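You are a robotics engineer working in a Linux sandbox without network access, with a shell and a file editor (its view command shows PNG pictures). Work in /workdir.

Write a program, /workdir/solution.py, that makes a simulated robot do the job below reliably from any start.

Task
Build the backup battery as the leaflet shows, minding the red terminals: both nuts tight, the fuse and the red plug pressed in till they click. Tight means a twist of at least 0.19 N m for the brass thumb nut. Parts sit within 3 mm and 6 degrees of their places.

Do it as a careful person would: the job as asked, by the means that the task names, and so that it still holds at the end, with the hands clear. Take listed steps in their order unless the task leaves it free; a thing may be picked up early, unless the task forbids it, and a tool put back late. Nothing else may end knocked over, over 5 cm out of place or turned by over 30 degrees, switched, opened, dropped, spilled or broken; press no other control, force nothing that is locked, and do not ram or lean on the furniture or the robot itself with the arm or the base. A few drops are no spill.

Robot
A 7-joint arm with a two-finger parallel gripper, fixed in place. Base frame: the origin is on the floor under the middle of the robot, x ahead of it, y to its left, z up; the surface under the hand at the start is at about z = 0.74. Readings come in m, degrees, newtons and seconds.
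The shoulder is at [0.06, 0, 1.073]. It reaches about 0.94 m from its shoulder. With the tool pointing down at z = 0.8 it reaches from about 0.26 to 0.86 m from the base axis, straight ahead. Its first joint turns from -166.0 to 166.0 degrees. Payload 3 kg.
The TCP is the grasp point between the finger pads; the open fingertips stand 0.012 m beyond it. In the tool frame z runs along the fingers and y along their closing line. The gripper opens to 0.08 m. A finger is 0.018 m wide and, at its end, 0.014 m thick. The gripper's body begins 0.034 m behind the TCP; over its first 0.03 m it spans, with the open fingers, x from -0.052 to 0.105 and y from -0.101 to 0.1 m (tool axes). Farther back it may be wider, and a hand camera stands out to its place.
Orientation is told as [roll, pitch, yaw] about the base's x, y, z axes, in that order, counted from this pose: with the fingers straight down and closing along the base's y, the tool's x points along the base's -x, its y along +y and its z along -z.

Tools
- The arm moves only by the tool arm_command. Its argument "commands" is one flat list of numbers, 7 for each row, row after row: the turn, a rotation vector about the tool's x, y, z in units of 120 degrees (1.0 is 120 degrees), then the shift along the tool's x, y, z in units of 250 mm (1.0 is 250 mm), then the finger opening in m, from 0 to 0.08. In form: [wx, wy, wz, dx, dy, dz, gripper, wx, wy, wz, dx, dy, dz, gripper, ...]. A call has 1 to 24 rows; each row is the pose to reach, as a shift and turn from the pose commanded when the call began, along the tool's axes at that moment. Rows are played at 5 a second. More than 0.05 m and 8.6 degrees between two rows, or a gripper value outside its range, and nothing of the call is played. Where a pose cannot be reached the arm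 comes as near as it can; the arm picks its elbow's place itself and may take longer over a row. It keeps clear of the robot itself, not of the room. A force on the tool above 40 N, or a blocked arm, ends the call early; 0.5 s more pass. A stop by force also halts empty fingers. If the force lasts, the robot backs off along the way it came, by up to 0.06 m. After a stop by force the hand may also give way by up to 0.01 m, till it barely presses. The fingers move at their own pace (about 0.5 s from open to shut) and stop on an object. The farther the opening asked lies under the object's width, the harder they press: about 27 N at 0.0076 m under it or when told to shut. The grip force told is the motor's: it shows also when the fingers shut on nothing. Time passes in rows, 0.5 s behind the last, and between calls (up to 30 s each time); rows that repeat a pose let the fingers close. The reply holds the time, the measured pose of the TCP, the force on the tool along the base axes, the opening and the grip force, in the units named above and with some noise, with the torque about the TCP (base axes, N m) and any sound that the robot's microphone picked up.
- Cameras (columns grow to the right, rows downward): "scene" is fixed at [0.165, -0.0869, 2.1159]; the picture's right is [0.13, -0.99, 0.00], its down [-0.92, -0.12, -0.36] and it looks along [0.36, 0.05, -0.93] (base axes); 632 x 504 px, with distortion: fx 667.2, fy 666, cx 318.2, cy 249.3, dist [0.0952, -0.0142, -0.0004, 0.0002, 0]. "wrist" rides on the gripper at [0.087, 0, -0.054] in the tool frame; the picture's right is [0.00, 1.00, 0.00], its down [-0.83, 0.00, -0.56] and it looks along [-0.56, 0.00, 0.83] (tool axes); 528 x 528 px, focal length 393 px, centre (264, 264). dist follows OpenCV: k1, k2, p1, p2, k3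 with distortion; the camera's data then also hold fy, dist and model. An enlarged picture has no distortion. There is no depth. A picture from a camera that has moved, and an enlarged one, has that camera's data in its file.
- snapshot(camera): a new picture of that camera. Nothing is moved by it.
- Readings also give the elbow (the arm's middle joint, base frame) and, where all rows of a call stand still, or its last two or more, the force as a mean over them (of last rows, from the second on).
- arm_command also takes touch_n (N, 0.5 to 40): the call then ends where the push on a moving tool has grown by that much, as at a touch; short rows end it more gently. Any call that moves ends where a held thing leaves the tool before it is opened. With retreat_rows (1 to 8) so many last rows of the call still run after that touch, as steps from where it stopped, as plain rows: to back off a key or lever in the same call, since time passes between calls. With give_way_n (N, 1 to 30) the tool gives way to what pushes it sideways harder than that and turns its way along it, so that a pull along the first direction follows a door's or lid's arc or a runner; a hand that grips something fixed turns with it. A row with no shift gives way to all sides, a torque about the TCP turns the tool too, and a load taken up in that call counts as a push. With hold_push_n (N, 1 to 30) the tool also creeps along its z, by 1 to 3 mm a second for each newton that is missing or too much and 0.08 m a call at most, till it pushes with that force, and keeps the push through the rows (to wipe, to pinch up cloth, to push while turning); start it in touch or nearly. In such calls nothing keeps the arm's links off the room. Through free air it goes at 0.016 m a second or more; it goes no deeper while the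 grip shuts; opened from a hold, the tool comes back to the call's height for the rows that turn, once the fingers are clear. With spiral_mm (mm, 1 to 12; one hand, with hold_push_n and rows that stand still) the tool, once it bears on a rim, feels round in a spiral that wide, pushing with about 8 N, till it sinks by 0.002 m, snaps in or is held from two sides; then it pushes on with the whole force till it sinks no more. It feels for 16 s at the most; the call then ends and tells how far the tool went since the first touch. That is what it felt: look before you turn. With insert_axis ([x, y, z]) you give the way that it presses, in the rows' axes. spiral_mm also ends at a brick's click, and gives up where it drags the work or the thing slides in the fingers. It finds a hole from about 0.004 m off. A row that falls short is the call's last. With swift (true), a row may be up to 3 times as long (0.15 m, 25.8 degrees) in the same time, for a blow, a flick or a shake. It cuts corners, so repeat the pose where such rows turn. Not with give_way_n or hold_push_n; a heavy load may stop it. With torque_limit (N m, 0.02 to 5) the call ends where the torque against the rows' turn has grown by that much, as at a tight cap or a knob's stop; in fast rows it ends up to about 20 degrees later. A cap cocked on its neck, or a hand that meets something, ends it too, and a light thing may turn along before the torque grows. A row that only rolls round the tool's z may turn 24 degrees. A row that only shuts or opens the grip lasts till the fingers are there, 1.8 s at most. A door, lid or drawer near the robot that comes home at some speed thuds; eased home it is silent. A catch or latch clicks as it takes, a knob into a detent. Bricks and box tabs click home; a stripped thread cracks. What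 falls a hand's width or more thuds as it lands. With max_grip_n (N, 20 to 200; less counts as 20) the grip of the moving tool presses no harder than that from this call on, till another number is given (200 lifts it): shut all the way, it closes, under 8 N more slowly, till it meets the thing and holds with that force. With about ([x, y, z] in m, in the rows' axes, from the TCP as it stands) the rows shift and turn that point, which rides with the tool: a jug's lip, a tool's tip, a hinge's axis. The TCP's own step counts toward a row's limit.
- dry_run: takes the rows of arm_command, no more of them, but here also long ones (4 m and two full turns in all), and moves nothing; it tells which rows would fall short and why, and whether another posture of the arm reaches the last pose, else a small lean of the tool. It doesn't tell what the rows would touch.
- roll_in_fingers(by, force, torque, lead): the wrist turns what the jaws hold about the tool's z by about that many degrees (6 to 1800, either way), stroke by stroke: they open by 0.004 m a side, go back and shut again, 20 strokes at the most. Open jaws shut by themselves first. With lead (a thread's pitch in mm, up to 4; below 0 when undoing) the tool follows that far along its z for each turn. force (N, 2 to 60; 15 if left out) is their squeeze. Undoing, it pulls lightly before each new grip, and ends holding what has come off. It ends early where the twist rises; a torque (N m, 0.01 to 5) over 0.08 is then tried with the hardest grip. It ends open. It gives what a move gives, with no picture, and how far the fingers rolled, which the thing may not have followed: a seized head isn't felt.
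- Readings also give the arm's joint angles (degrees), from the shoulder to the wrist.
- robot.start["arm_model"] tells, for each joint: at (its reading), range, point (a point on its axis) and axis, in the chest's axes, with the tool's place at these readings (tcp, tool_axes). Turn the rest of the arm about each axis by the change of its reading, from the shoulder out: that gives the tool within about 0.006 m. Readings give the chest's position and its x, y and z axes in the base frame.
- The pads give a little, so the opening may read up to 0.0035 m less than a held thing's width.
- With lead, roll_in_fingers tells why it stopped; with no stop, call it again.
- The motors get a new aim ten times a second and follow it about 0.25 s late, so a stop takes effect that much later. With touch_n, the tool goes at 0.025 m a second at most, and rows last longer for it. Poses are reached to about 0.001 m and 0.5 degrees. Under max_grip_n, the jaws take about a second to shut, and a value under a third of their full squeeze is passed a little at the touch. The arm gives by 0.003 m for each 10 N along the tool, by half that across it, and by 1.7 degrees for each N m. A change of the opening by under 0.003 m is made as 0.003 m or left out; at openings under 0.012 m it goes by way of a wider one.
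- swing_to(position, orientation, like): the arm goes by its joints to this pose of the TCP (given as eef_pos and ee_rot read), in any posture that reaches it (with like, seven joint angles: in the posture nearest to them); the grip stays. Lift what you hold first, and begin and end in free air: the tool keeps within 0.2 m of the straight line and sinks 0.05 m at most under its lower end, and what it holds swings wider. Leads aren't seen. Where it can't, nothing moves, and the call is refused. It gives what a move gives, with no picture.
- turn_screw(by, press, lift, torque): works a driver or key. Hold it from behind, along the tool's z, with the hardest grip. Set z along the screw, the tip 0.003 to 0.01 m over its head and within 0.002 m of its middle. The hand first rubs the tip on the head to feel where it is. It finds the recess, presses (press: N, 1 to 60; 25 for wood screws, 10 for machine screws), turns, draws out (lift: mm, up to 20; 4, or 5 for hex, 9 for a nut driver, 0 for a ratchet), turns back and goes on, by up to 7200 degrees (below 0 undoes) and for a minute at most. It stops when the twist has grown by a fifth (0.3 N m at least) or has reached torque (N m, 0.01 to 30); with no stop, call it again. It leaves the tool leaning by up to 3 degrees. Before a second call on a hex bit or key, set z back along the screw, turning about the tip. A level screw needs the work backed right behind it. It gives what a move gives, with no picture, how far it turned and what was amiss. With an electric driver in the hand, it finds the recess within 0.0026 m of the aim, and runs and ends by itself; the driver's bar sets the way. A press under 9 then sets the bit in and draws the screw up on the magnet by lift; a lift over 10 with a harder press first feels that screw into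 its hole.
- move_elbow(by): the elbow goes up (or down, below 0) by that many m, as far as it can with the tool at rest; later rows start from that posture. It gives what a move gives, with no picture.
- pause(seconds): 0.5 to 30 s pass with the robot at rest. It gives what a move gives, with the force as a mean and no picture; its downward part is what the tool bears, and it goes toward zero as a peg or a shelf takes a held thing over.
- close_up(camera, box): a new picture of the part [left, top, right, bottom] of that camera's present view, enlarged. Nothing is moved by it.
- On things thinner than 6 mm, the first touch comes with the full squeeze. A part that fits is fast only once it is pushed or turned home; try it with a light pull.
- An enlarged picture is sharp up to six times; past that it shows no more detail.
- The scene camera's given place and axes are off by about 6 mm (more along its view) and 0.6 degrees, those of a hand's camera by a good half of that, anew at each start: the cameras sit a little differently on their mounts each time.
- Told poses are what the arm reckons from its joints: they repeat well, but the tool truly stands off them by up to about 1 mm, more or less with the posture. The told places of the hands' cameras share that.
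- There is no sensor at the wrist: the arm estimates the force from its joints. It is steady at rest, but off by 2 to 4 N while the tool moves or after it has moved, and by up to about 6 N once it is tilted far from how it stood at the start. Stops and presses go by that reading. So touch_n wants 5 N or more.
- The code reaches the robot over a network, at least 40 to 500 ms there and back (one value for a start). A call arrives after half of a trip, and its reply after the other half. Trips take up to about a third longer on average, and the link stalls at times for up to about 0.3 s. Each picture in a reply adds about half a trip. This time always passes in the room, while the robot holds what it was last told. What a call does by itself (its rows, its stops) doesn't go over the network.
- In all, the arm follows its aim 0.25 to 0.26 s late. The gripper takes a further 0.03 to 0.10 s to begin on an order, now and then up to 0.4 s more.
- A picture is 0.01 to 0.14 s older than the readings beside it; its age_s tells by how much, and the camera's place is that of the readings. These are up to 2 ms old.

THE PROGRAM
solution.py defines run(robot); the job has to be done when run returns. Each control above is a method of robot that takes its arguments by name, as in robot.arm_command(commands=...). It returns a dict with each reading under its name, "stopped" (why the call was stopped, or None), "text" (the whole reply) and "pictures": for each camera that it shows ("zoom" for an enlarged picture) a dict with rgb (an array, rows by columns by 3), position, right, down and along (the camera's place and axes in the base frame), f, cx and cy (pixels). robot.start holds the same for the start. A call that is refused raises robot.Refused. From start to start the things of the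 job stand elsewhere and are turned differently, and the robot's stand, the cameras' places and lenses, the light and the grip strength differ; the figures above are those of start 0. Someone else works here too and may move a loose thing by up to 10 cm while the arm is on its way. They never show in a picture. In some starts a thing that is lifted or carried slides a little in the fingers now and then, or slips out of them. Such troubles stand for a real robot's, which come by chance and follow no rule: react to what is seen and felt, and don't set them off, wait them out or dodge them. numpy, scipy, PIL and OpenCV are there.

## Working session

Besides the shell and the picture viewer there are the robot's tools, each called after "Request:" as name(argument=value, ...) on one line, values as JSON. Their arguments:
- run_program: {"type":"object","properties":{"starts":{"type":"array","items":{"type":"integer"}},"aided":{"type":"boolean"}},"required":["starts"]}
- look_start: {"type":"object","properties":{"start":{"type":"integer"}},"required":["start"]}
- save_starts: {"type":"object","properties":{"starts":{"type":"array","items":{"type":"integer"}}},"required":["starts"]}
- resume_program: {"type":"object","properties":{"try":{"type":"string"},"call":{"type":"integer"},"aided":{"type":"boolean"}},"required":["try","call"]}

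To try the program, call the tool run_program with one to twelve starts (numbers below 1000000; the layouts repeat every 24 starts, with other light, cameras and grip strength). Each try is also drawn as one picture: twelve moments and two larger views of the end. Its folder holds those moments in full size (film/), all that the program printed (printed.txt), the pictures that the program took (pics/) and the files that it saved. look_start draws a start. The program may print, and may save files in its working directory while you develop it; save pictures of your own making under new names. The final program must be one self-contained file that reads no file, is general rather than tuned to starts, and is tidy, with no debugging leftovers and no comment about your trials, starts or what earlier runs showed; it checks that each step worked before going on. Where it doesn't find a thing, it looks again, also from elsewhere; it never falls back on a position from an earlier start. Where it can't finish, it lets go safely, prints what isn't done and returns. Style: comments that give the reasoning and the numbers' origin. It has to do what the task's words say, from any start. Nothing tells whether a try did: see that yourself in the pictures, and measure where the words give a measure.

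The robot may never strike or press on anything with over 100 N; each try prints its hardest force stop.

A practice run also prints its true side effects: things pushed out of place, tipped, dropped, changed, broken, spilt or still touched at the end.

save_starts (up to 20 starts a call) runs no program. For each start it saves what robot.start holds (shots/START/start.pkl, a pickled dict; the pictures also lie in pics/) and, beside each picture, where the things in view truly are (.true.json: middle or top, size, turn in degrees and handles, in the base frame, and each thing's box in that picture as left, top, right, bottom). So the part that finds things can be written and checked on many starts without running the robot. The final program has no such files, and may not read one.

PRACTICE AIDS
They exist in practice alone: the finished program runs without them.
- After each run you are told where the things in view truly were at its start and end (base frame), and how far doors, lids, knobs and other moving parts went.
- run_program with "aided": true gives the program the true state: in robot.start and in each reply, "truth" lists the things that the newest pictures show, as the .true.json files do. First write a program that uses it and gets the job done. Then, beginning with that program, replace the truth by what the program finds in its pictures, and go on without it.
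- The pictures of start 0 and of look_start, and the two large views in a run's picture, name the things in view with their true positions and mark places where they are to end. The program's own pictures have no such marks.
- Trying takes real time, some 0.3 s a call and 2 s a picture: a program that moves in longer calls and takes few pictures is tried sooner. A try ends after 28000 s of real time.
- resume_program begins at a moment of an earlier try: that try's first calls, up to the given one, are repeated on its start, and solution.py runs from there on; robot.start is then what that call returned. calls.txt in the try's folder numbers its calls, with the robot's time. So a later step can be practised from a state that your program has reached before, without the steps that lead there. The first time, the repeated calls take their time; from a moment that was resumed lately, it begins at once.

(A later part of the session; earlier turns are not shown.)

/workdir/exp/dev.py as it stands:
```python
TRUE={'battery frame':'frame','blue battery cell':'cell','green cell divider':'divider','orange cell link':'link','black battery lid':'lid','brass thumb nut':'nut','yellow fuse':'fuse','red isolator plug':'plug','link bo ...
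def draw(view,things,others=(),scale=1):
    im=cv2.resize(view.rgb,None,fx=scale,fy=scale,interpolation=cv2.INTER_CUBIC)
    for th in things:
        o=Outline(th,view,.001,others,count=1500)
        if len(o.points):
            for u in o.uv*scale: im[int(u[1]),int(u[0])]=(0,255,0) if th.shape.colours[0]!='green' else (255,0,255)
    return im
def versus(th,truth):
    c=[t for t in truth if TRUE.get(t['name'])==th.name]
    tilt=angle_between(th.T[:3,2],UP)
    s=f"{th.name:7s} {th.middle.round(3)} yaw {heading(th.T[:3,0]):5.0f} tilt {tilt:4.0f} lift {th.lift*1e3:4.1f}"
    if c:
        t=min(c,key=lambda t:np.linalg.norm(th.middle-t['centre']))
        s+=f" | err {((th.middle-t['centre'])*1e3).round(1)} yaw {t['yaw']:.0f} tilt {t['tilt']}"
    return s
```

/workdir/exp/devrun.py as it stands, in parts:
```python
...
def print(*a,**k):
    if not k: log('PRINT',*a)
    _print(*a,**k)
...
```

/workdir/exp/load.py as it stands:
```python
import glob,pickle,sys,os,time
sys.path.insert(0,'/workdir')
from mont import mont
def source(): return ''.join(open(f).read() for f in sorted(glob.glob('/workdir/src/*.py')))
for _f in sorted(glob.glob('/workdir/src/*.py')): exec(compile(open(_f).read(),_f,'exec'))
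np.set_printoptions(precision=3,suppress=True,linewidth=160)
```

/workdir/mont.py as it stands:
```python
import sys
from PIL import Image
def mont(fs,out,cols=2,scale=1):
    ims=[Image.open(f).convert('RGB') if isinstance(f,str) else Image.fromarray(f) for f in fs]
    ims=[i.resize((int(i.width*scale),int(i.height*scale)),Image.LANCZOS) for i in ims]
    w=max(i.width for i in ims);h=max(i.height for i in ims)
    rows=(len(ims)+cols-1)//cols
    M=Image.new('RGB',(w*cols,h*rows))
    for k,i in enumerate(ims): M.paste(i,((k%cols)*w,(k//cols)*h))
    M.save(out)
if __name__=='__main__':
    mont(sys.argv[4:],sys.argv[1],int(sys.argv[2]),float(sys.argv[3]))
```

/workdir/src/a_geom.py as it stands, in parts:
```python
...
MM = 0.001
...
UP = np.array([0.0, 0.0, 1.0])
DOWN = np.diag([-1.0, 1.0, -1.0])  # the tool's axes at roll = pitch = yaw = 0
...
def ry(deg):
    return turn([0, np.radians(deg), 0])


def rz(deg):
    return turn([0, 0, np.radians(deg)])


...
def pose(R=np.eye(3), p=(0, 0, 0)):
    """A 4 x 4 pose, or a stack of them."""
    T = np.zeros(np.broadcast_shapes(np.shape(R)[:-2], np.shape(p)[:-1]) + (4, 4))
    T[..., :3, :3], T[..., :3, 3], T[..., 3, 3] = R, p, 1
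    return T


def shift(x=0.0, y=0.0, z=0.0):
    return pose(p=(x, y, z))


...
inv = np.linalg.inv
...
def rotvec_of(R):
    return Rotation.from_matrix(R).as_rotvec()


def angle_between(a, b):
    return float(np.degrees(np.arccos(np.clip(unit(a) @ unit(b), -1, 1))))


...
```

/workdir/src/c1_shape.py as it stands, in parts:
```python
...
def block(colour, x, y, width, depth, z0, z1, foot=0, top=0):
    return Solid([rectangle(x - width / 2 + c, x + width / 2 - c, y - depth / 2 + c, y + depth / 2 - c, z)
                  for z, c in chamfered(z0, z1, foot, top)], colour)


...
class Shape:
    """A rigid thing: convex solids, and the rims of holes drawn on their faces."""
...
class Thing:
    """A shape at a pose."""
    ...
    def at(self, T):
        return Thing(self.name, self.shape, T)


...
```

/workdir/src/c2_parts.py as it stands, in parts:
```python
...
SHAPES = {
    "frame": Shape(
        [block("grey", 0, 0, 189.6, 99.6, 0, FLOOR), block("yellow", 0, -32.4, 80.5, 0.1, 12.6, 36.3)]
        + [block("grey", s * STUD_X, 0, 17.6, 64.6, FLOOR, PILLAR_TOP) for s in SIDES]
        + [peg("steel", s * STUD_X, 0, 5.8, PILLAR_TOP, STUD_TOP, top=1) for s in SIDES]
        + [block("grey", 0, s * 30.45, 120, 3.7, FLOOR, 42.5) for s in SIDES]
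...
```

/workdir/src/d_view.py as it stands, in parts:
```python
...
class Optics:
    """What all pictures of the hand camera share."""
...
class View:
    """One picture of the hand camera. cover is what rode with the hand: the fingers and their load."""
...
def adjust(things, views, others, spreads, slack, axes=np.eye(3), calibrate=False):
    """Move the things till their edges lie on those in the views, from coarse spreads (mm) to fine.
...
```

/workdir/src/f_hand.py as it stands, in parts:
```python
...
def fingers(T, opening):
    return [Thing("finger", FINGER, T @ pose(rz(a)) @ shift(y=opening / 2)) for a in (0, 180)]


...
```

```bash
cd /workdir && tail -n 45 runs/011_start0/log.txt; ls runs/011_start0/*.jpg | tail -n 14; ls runs/011_start0/pics | tail -n 40 | tr '\n' ' '
```

```text
[ 138  189.7]   battery [0.72] [-0.13 -0.08 -0.15]mm [0.   0.   0.08]deg
[ 138  189.7] VERIFY cell 2 0.83 [-0.59 -0.13  1.21]mm [ 0.06  0.52 -0.06]deg
[ 138  189.7] checkpoint 3 real 160
[ 138  189.7] plan cell 4 cost 1.3 at [0.58 0.11 0.79] w 56.0 tcp [ 1.21  0.   81.67] lean 12>12 seat 0.3s
[ 144  198.4]   inspect [0.79 0.65] [0.17 0.04 0.  ]mm [-0.    0.   -0.12]deg lift -0.0 tilt 0
[ 156  215.4]   load 0.82 [ 0.06 -0.02 -0.38]mm [ 0.   -0.29 -0.1 ]deg g 0.0559
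[ 156  215.4]   battery [0.58] [-0.01 -0.37  0.29]mm [-0.   -0.   -0.03]deg
[ 160  222.2]   load 0.81 [-0.21  0.32  0.02]mm [-0.01  0.1   0.01]deg g 0.0559
[ 160  222.2]   battery [0.64] [ 0.14  0.06 -0.18]mm [-0.    0.   -0.15]deg
[ 170  232.5]   battery [0.69] [-0.11 -0.1  -0.07]mm [ 0.   -0.    0.07]deg
[ 170  232.5] VERIFY cell 4 0.75 [ 1.04 -0.08  0.99]mm [-0.08 -0.51  0.  ]deg
[ 170  232.5] checkpoint 4 real 201
[ 170  232.5] plan the left divider cost 1.2 at [0.68 0.08 0.8 ] w 16.0 tcp [ 0.29  0.   92.78] lean 6>6 seat 0.8s
[ 176  240.4]   inspect [0.88 0.69] [-1.92 -0.06 -1.39]mm [-0.12  2.98 -0.01]deg lift 4.5 tilt 3
[ 188  258.8]   load 0.51 [ 0.23 -0.39 -6.76]mm [0.16 0.8  0.27]deg g 0.0152
[ 188  258.8]   battery [0.58 0.61 0.57] [ 0.01 -0.63  0.59]mm [ 0.   -0.    0.05]deg
[ 191  262.4]   load 0.51 [ 0.07 -0.7  -0.63]mm [-0.57 -0.32  1.92]deg g 0.0152
[ 191  262.4]   battery [0.63 0.66 0.69] [ 0.02  0.01 -0.38]mm [-0.   -0.    0.02]deg
[ 194  264.8]    ! arm_command stopped in row 1: the force on the tool changed by as much as was asked; the commanded pose now lies on the row's line, as far along as the tool got F [1.0, 0.2, -1.4] g 0.0152 ["stopped in row 1: the force on the tool changed by as much as was asked; the commanded pose now lies on the row's line, as far along as the tool got"]
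[ 197  267.0]   load 0.63 [-0.61 -1.15  0.08]mm [-0.68  0.57 -0.9 ]deg g 0.0152
[ 197  267.0]   battery [0.64 0.67 0.68] [-0.06  0.21 -0.07]mm [ 0.   -0.   -0.03]deg
[ 200  269.4]    ! arm_command stopped in row 1: the force on the tool changed by as much as was asked; the commanded pose now lies on the row's line, as far along as the tool got F [0.6, -0.6, -0.4] g 0.0152 ["stopped in row 1: the force on the tool changed by as much as was asked; the commanded pose now lies on the row's line, as far along as the tool got"]
[ 203  271.4]   load 0.63 [-0.11  0.19 -0.17]mm [-0.13 -0.4  -0.68]deg g 0.0152
[ 203  271.4]   battery [0.64 0.67 0.7 ] [-0.01  0.28 -0.12]mm [ 0.   -0.    0.03]deg
[ 206  273.8]    ! arm_command stopped in row 1: the force on the tool changed by as much as was asked; the commanded pose now lies on the row's line, as far along as the tool got F [1.0, 0.2, 0.9] g 0.0152 ["stopped in row 1: the force on the tool changed by as much as was asked; the commanded pose now lies on the row's line, as far along as the tool got"]
[ 209  275.9]   load 0.57 [-0.46 -0.92 -1.57]mm [-0.54  0.58  2.63]deg g 0.0152
[ 209  275.9]   battery [0.64 0.68 0.75] [ 0.02 -0.25  0.02]mm [-0.    0.   -0.04]deg
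[ 212  278.2]    ! arm_command stopped in row 1: the force on the tool changed by as much as was asked; the commanded pose now lies on the row's line, as far along as the tool got F [0.1, 1.4, -0.4] g 0.0154 ["stopped in row 1: the force on the tool changed by as much as was asked; the commanded pose now lies on the row's line, as far along as the tool got"]
[ 215  280.3]   load 0.59 [-0.52 -0.84 -0.61]mm [-0.57  0.48  0.06]deg g 0.0154
[ 215  280.3]   battery [0.62 0.66 0.65] [0.1  0.08 0.05]mm [0.   0.   0.01]deg
[ 222  286.2]    ! arm_command stopped in row 1: the force on the tool changed by as much as was asked; the commanded pose now lies on the row's line, as far along as the tool got F [1.0, 1.0, -0.1] g 0.0154 ["stopped in row 1: the force on the tool changed by as much as was asked; the commanded pose now lies on the row's line, as far along as the tool got"]
[ 225  288.4]   load 0.62 [-0.72 -1.08 -0.39]mm [-0.4   0.2  -0.18]deg g 0.0154
[ 225  288.4]   battery [0.63 0.69 0.73] [-0.32 -0.    0.13]mm [ 0.   -0.    0.04]deg
[ 225  288.4] PRINT the left divider: it won't go in
[ 225  288.4] Traceback (most recent call last):
  File "solution.py", line 1670, in run
    if not job.install(seat): break
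           ~~~~~~~~~~~^^^^^^
  File "solution.py", line 1572, in install
    self.insert(station, grip.widths[0])
    ~~~~~~~~~~~^^^^^^^^^^^^^^^^^^^^^^^^^
  File "solution.py", line 1540, in insert
    raise Setback("it won't go in")
<run_path>.Setback: it won't go in

runs/011_start0/v0128_bat.jpg
runs/011_start0/v0138_bat.jpg
runs/011_start0/v0144_insp.jpg
runs/011_start0/v0156_bat.jpg
runs/011_start0/v0160_bat.jpg
runs/011_start0/v0170_bat.jpg
runs/011_start0/v0176_insp.jpg
runs/011_start0/v0188_bat.jpg
runs/011_start0/v0191_bat.jpg
runs/011_start0/v0197_bat.jpg
runs/011_start0/v0203_bat.jpg
runs/011_start0/v0209_bat.jpg
runs/011_start0/v0215_bat.jpg
runs/011_start0/v0225_bat.jpg
187_wrist.json 187_wrist.png 188_zoom.json 188_zoom.png 198_wrist.json 198_wrist.png 199_zoom.json 199_zoom.png 205_wrist.json 205_wrist.png 206_zoom.json 206_zoom.png 218_wrist.json 218_wrist.png 219_zoom.json 219_zoom.png 221_wrist.json 221_wrist.png 222_zoom.json 222_zoom.png 228_wrist.json 228_wrist.png 229_zoom.json 229_zoom.png 234_wrist.json 234_wrist.png 235_zoom.json 235_zoom.png 240_wrist.json 240_wrist.png 241_zoom.json 241_zoom.png 247_wrist.json 247_wrist.png 248_zoom.json 248_zoom.png 257_wrist.json 257_wrist.png 258_zoom.json 258_zoom.png 
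```

View /workdir/start0/pics/000_scene.png

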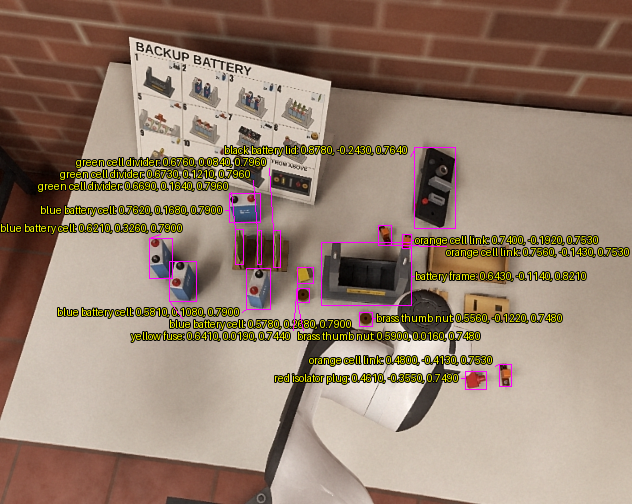

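```bash
cd /workdir && python3 mont.py tmp/m.jpg 3 1 runs/011_start0/pics/187_wrist.png runs/011_start0/pics/188_zoom.png runs/011_start0/pics/198_wrist.png runs/011_start0/pics/199_zoom.png runs/011_start0/pics/205_wrist.png runs/011_start0/pics/206_zoom.png; grep -n "" runs/011_start0/calls.txt | sed -n 170,195p | cut -c1-150
```

```text
170:170 232.9 s close_up
171:171 235.2 s arm_command
172:172 236.3 s arm_command
173:173 238.5 s swing_to
174:174 240.4 s arm_command
175:175 240.7 s snapshot
176:176 240.9 s close_up
177:177 243.2 s arm_command
178:178 244.2 s arm_command
179:179 246.3 s arm_command
180:180 247.2 s arm_command
181:181 248.6 s arm_command
182:182 250.1 s arm_command
183:183 251.3 s arm_command
184:184 253.2 s arm_command
185:185 257.6 s swing_to
186:186 258.8 s arm_command
187:187 258.9 s snapshot
188:188 259.2 s close_up
189:189 262.4 s arm_command
190:190 262.6 s snapshot
191:191 262.8 s close_up
192:192 264.0 s arm_command
193:193 264.8 s arm_command
194:194 266.1 s arm_command
195:195 267.0 s arm_command
```

View /workdir/tmp/m.jpg

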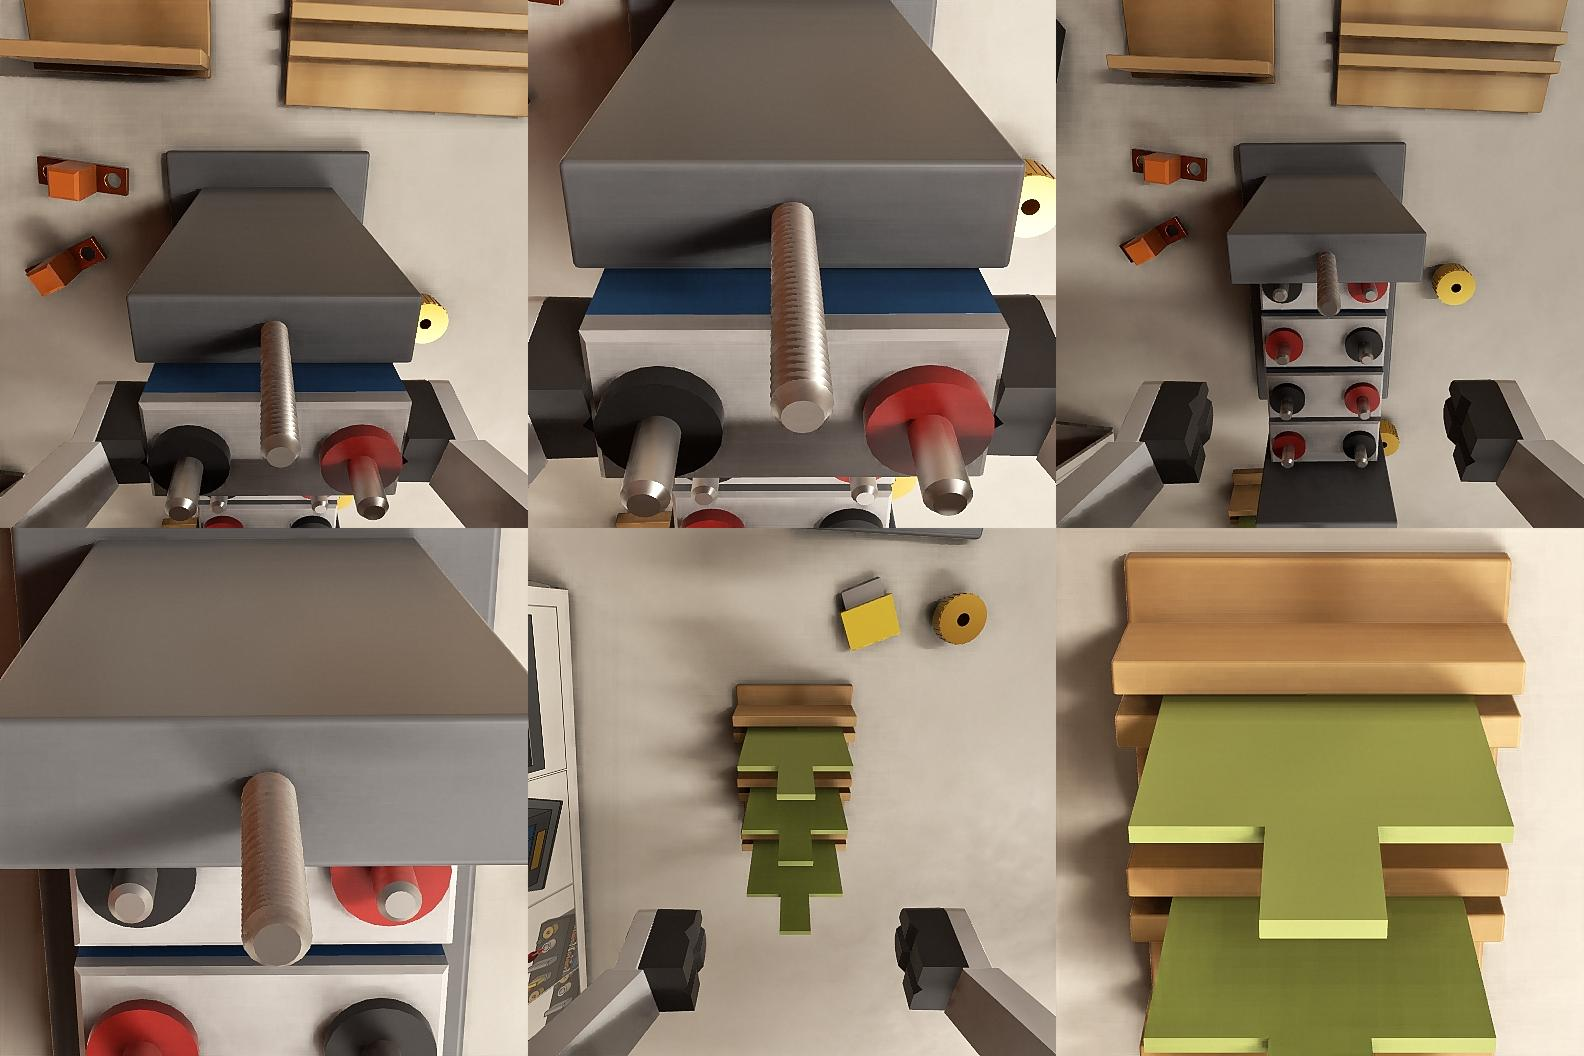

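```bash
cd /workdir && P=runs/011_start0/pics; python3 mont.py tmp/m.jpg 3 1 $P/218_wrist.png $P/219_zoom.png $P/221_wrist.png $P/222_zoom.png $P/257_wrist.png $P/258_zoom.png; cat $P/222_zoom.json
```

```text
{"position": [0.6386, -0.001, 1.0102], "right": [0.9993, 0.0365, 0.0025], "down": [0.0306, -0.8752, 0.4829], "along": [0.0198, -0.4825, -0.8757], "f": 781.6, "cx": 254.8, "cy": 107.5, "age_s": 0.08}
```

View /workdir/tmp/m.jpg

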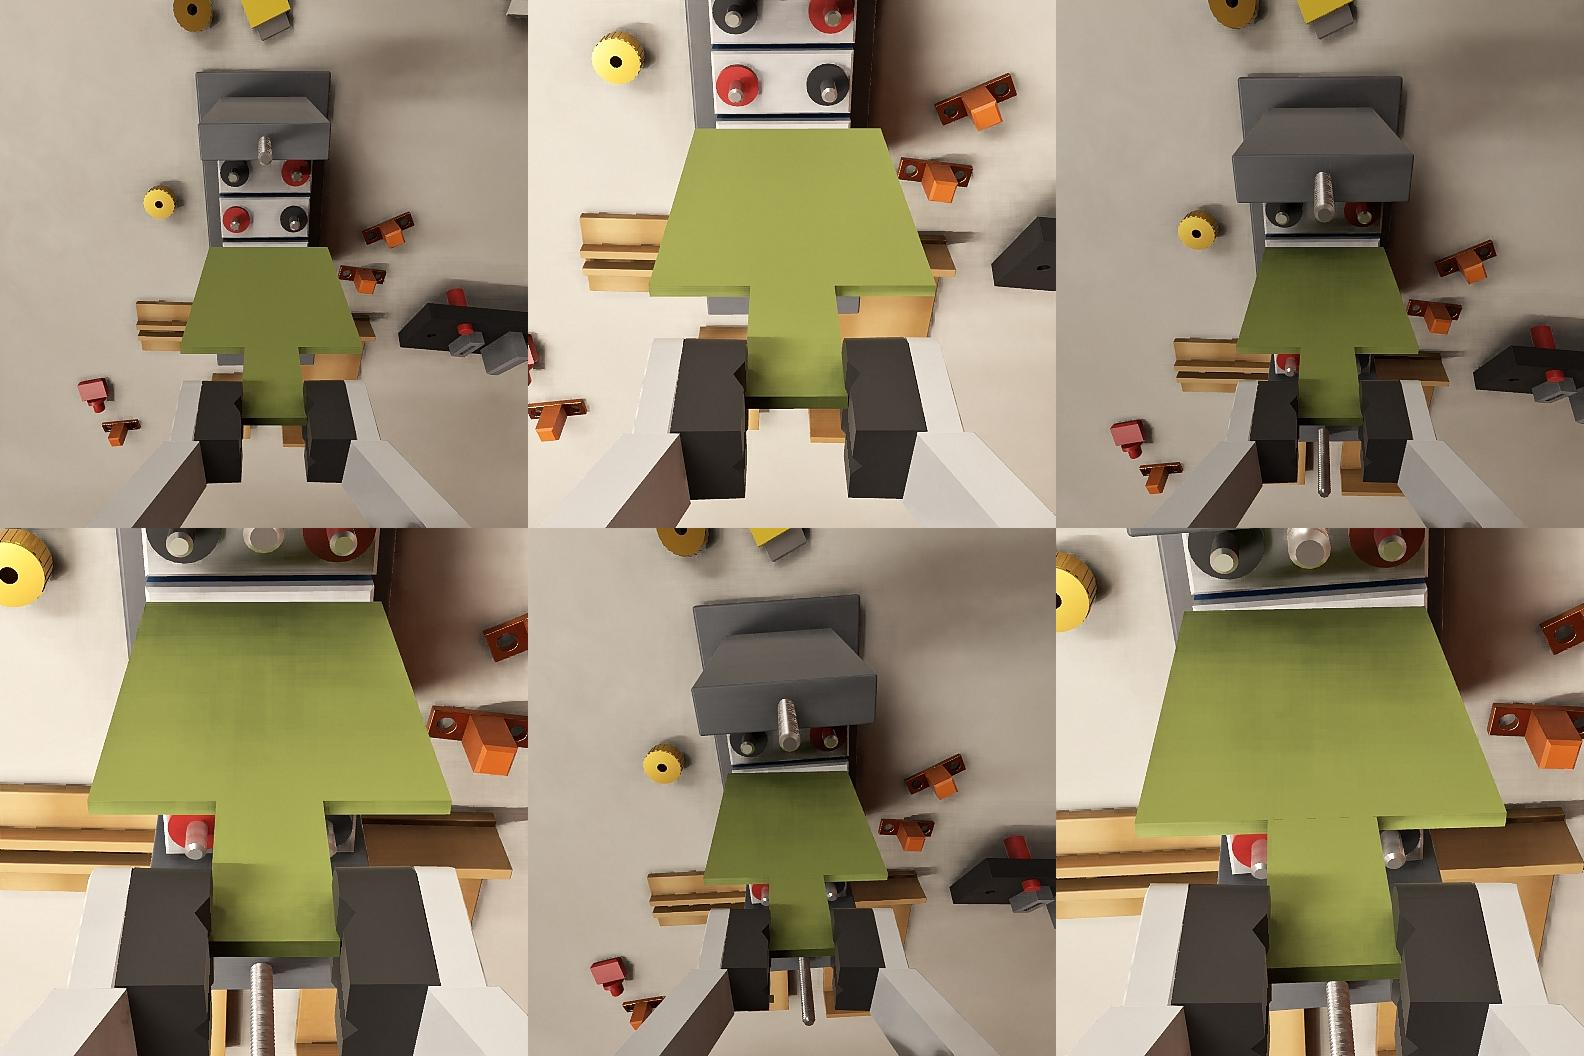

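```bash
cd /workdir && cat > exp/runpics.py <<'EOF'
import json
from PIL import Image
def getpic(path):
    p=json.load(open(path.replace('.png','.json')));p['rgb']=np.array(Image.open(path).convert('RGB'));return p
def run_state(run,cp):
    c=pickle.load(open(f'/workdir/runs/{run}/cp_{cp}.pkl','rb'))
    o=Optics();o.mount,o.white=c['mount'],c['white']
    things=[Thing(n,SHAPES.get(n) or Shape([block("table",0,29,s[0]/MM,60,0,305)]),T) for n,T,s,v in c['things']]
    st=c['start'];T0=pose(Rotation.from_euler("xyz",st["ee_rot"],degrees=True).as_matrix()@DOWN,st["eef_pos"])
    cam=inv(T0)@View(st['pictures']['wrist'],o).told
    return c,o,things,cam
def runview(run,name,o,cam,opening):
    v=View(getpic(f'/workdir/runs/{run}/pics/{name}.png'),o);T=v.told@inv(cam);v.cover=fingers(T,opening);return v,T
def six(D): return f'{D[:3,3]*1e3}mm {np.degrees(rotvec_of(D[:3,:3]))}deg'
EOF
cat > tmp/t.py <<'EOF'
exec(open('/workdir/exp/load.py').read());exec(open('/workdir/exp/dev.py').read());exec(open('/workdir/exp/runpics.py').read())
c,o,things,cam=run_state('011_start0',4)
print(six(o.mount))
vs=[runview('011_start0',n,o,cam,.0152) for n in ('218_wrist','219_zoom')]
T=vs[0][1];views=[v for v,_ in vs]
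ims=[]
for lean in (6,-6):
  for flip in (0,180):
    R=ry(lean)@rz(flip)@DOWN;p=np.array([0,0,90])-R[:,2]*2.8
    if abs(p[0]-.29)>.05: continue
    d=Thing('divider',SHAPES['divider'],T@inv(pose(R,p*MM)))
    print(lean,flip,p,angle_between(d.T[:3,2],UP))
    if angle_between(d.T[:3,2],UP)>3: continue
    ims.append(draw(views[1],[d]+views[1].cover,[],2))
    for dz in (0,):
        e=d.at(d.T.copy())
        print(adjust([e],views,[],(3,1.5,.8,.5),(3,10,5,4,2,4),T[:3,:3]),six(inv(d.T)@e.T))
        ims.append(draw(views[1],[e],[],2))
cv2.imwrite('tmp/m.jpg',np.hstack(ims)[...,::-1])
EOF
python3 tmp/t.py
```

```text
[-2.694  0.531  1.99 ]mm [-0.238  0.266  0.157]deg
6 0 [ 0.293  0.    92.785] 0.17611231359686758
[0.5308245056898578] [ 0.23  0.4  -6.48]mm [0.036 0.766 0.05 ]deg
6 180 [ 0.293  0.    92.785] 11.849777456227379
```

View /workdir/tmp/m.jpg

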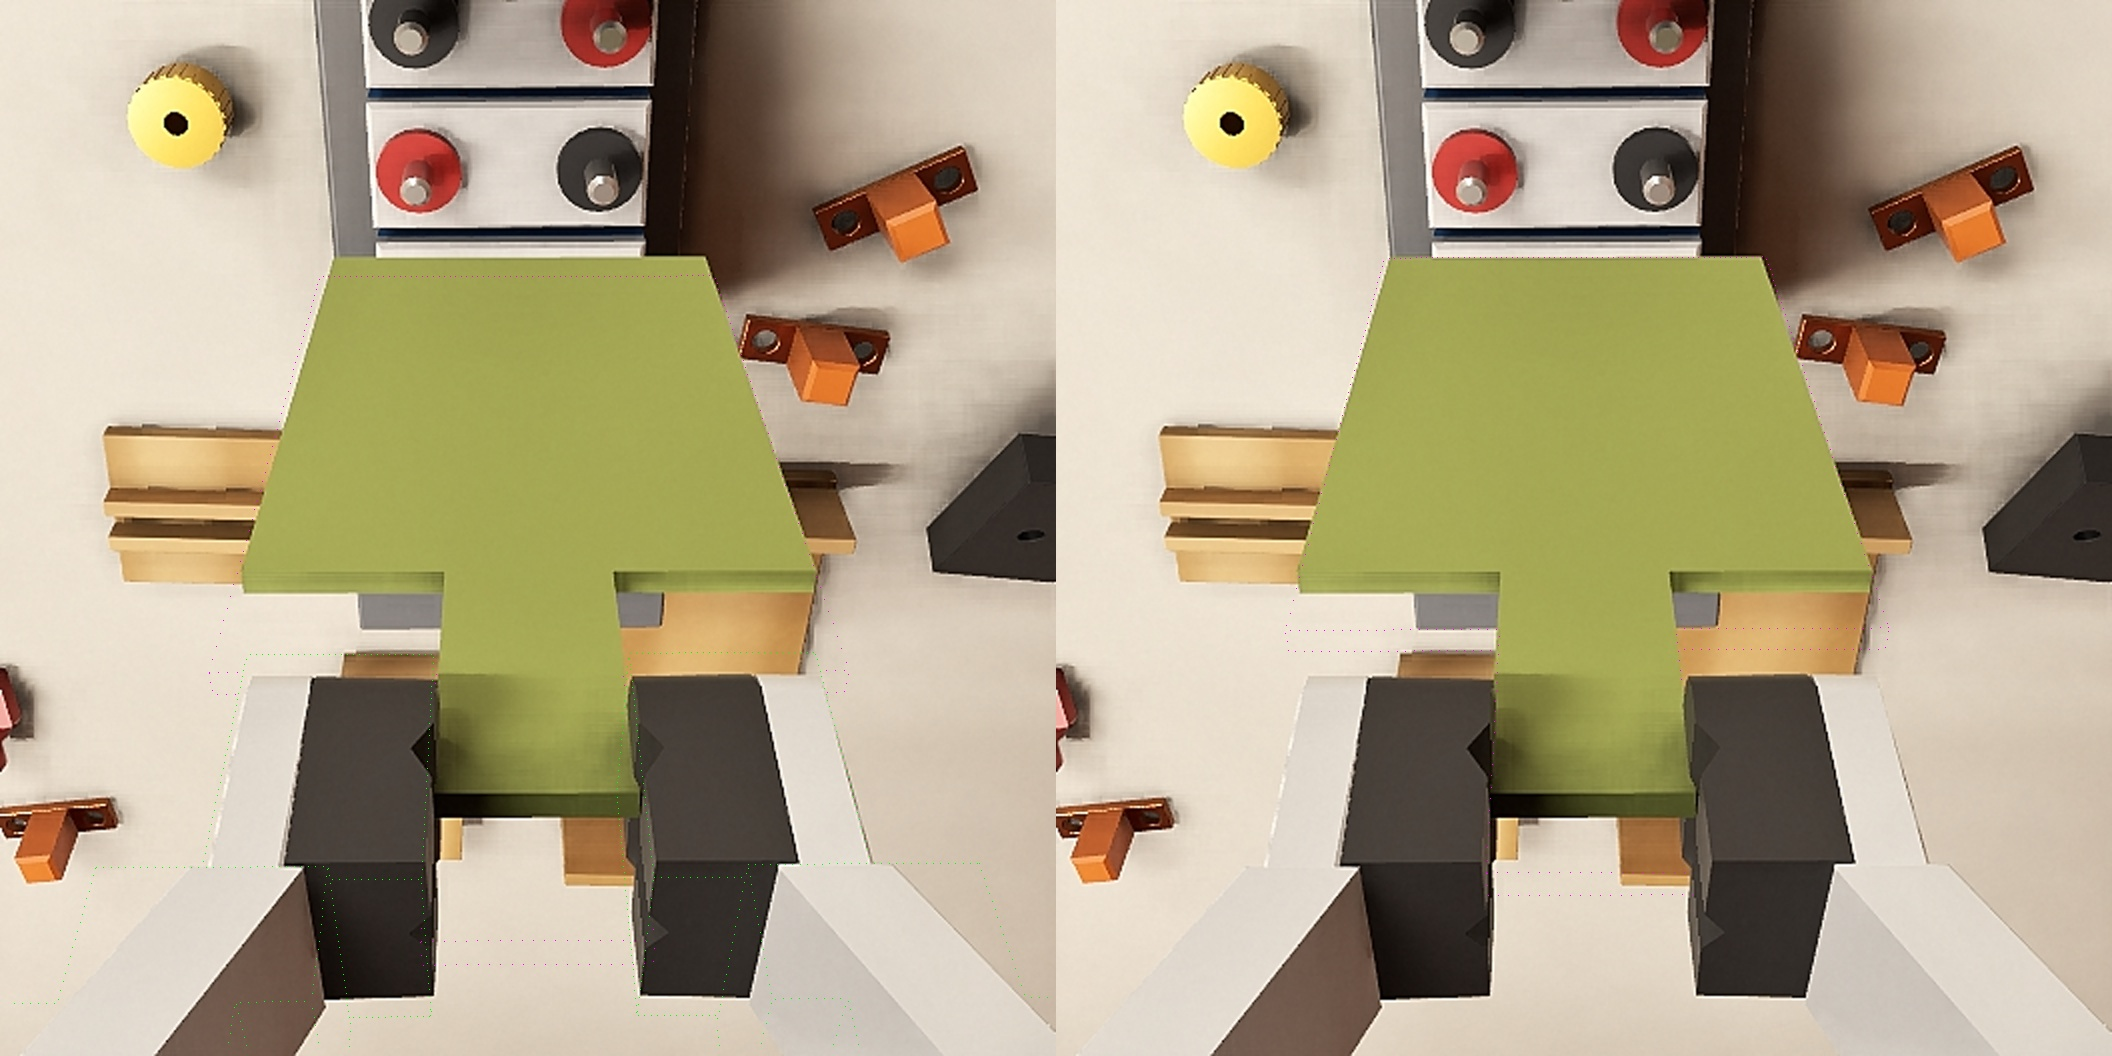

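```bash
cd /workdir && cat > tmp/t.py <<'EOF'
exec(open('/workdir/exp/load.py').read());exec(open('/workdir/exp/dev.py').read());exec(open('/workdir/exp/runpics.py').read())
c,o,things,cam=run_state('011_start0',4)
R=ry(6)@DOWN;p=np.array([0,0,90])-R[:,2]*2.8;G=pose(R,p*MM)
ims=[]
for names in (('218_wrist','219_zoom'),('221_wrist','222_zoom'),('228_wrist','229_zoom'),('257_wrist','258_zoom')):
    vs=[runview('011_start0',n,o,cam,.0152) for n in names]
    T=vs[0][1];views=[v for v,_ in vs]
    d=Thing('divider',SHAPES['divider'],T@inv(G));best=None
    for dz in (0,-4,-8,-12,-16):
        e=d.at(d.T@shift(z=dz*MM))
        f=adjust([e],views,[],(3,1.5,.8,.5),(3,10,5,4,2,4),T[:3,:3])[0]
        if best is None or f>best[0]: best=f,e
    print(names,best[0],six(inv(d.T)@best[1].T))
    ims.append(draw(views[1],[best[1]],[],1))
cv2.imwrite('tmp/m.jpg',np.hstack(ims)[...,::-1])
EOF
python3 tmp/t.py; grep -n "divider" runs/011_start0/*.txt | head; ls runs/011_start0 runs/011_start0/film
```

```text
('218_wrist', '219_zoom') 0.6208079046613519 [ 1.837  0.558 -9.858]mm [ 0.238 -1.296 -0.01 ]deg
('221_wrist', '222_zoom') 0.6207234508772633 [ -0.982   0.901 -13.515]mm [ 0.335  1.478 -1.055]deg
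('228_wrist', '229_zoom') 0.7230038689717205 [ 1.412 -1.298 -9.519]mm [-0.931 -0.972  0.202]deg
('257_wrist', '258_zoom') 0.6301547038553573 [  0.592  -3.704 -10.679]mm [-2.399 -0.578  1.535]deg
runs/011_start0/log.txt:1:[  45   54.7] mount [-2.69  0.53  1.99]mm [-0.24  0.27  0.16]deg leaflet frame cell cell cell cell rack divider divider divider lid fuse plug link link link stand rail holder nut nut
runs/011_start0/log.txt:39:[ 170  232.5] plan the left divider cost 1.2 at [0.68 0.08 0.8 ] w 16.0 tcp [ 0.29  0.   92.78] lean 6>6 seat 0.8s
runs/011_start0/log.txt:60:[ 225  288.4] PRINT the left divider: it won't go in
runs/011_start0/printed.txt:1:the left divider: it won't go in
runs/011_start0:
calls.txt
cp_0.pkl
cp_1.pkl
cp_2.pkl
cp_3.pkl
cp_4.pkl
film
film.png
log.txt
pics
printed.txt
solution.py
v0050_insp.jpg
v0062_bat.jpg
v0066_bat.jpg
v0078_bat.jpg
v0084_insp.jpg
v0095_bat.jpg
v0098_bat.jpg
v0108_bat.jpg
v0114_insp.jpg
v0125_bat.jpg
v0128_bat.jpg
v0138_bat.jpg
v0144_insp.jpg
v0156_bat.jpg
v0160_bat.jpg
v0170_bat.jpg
v0176_insp.jpg
v0188_bat.jpg
v0191_bat.jpg
v0197_bat.jpg
v0203_bat.jpg
v0209_bat.jpg
v0215_bat.jpg
v0225_bat.jpg

runs/011_start0/film:
00_0s.png
01_18s.png
02_38s.png
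03_67s.png
04_82s.png
05_100s.png
06_125s.png
07_148s.png
08_179s.png
09_214s.png
10_251s.png
11_289s.png
```

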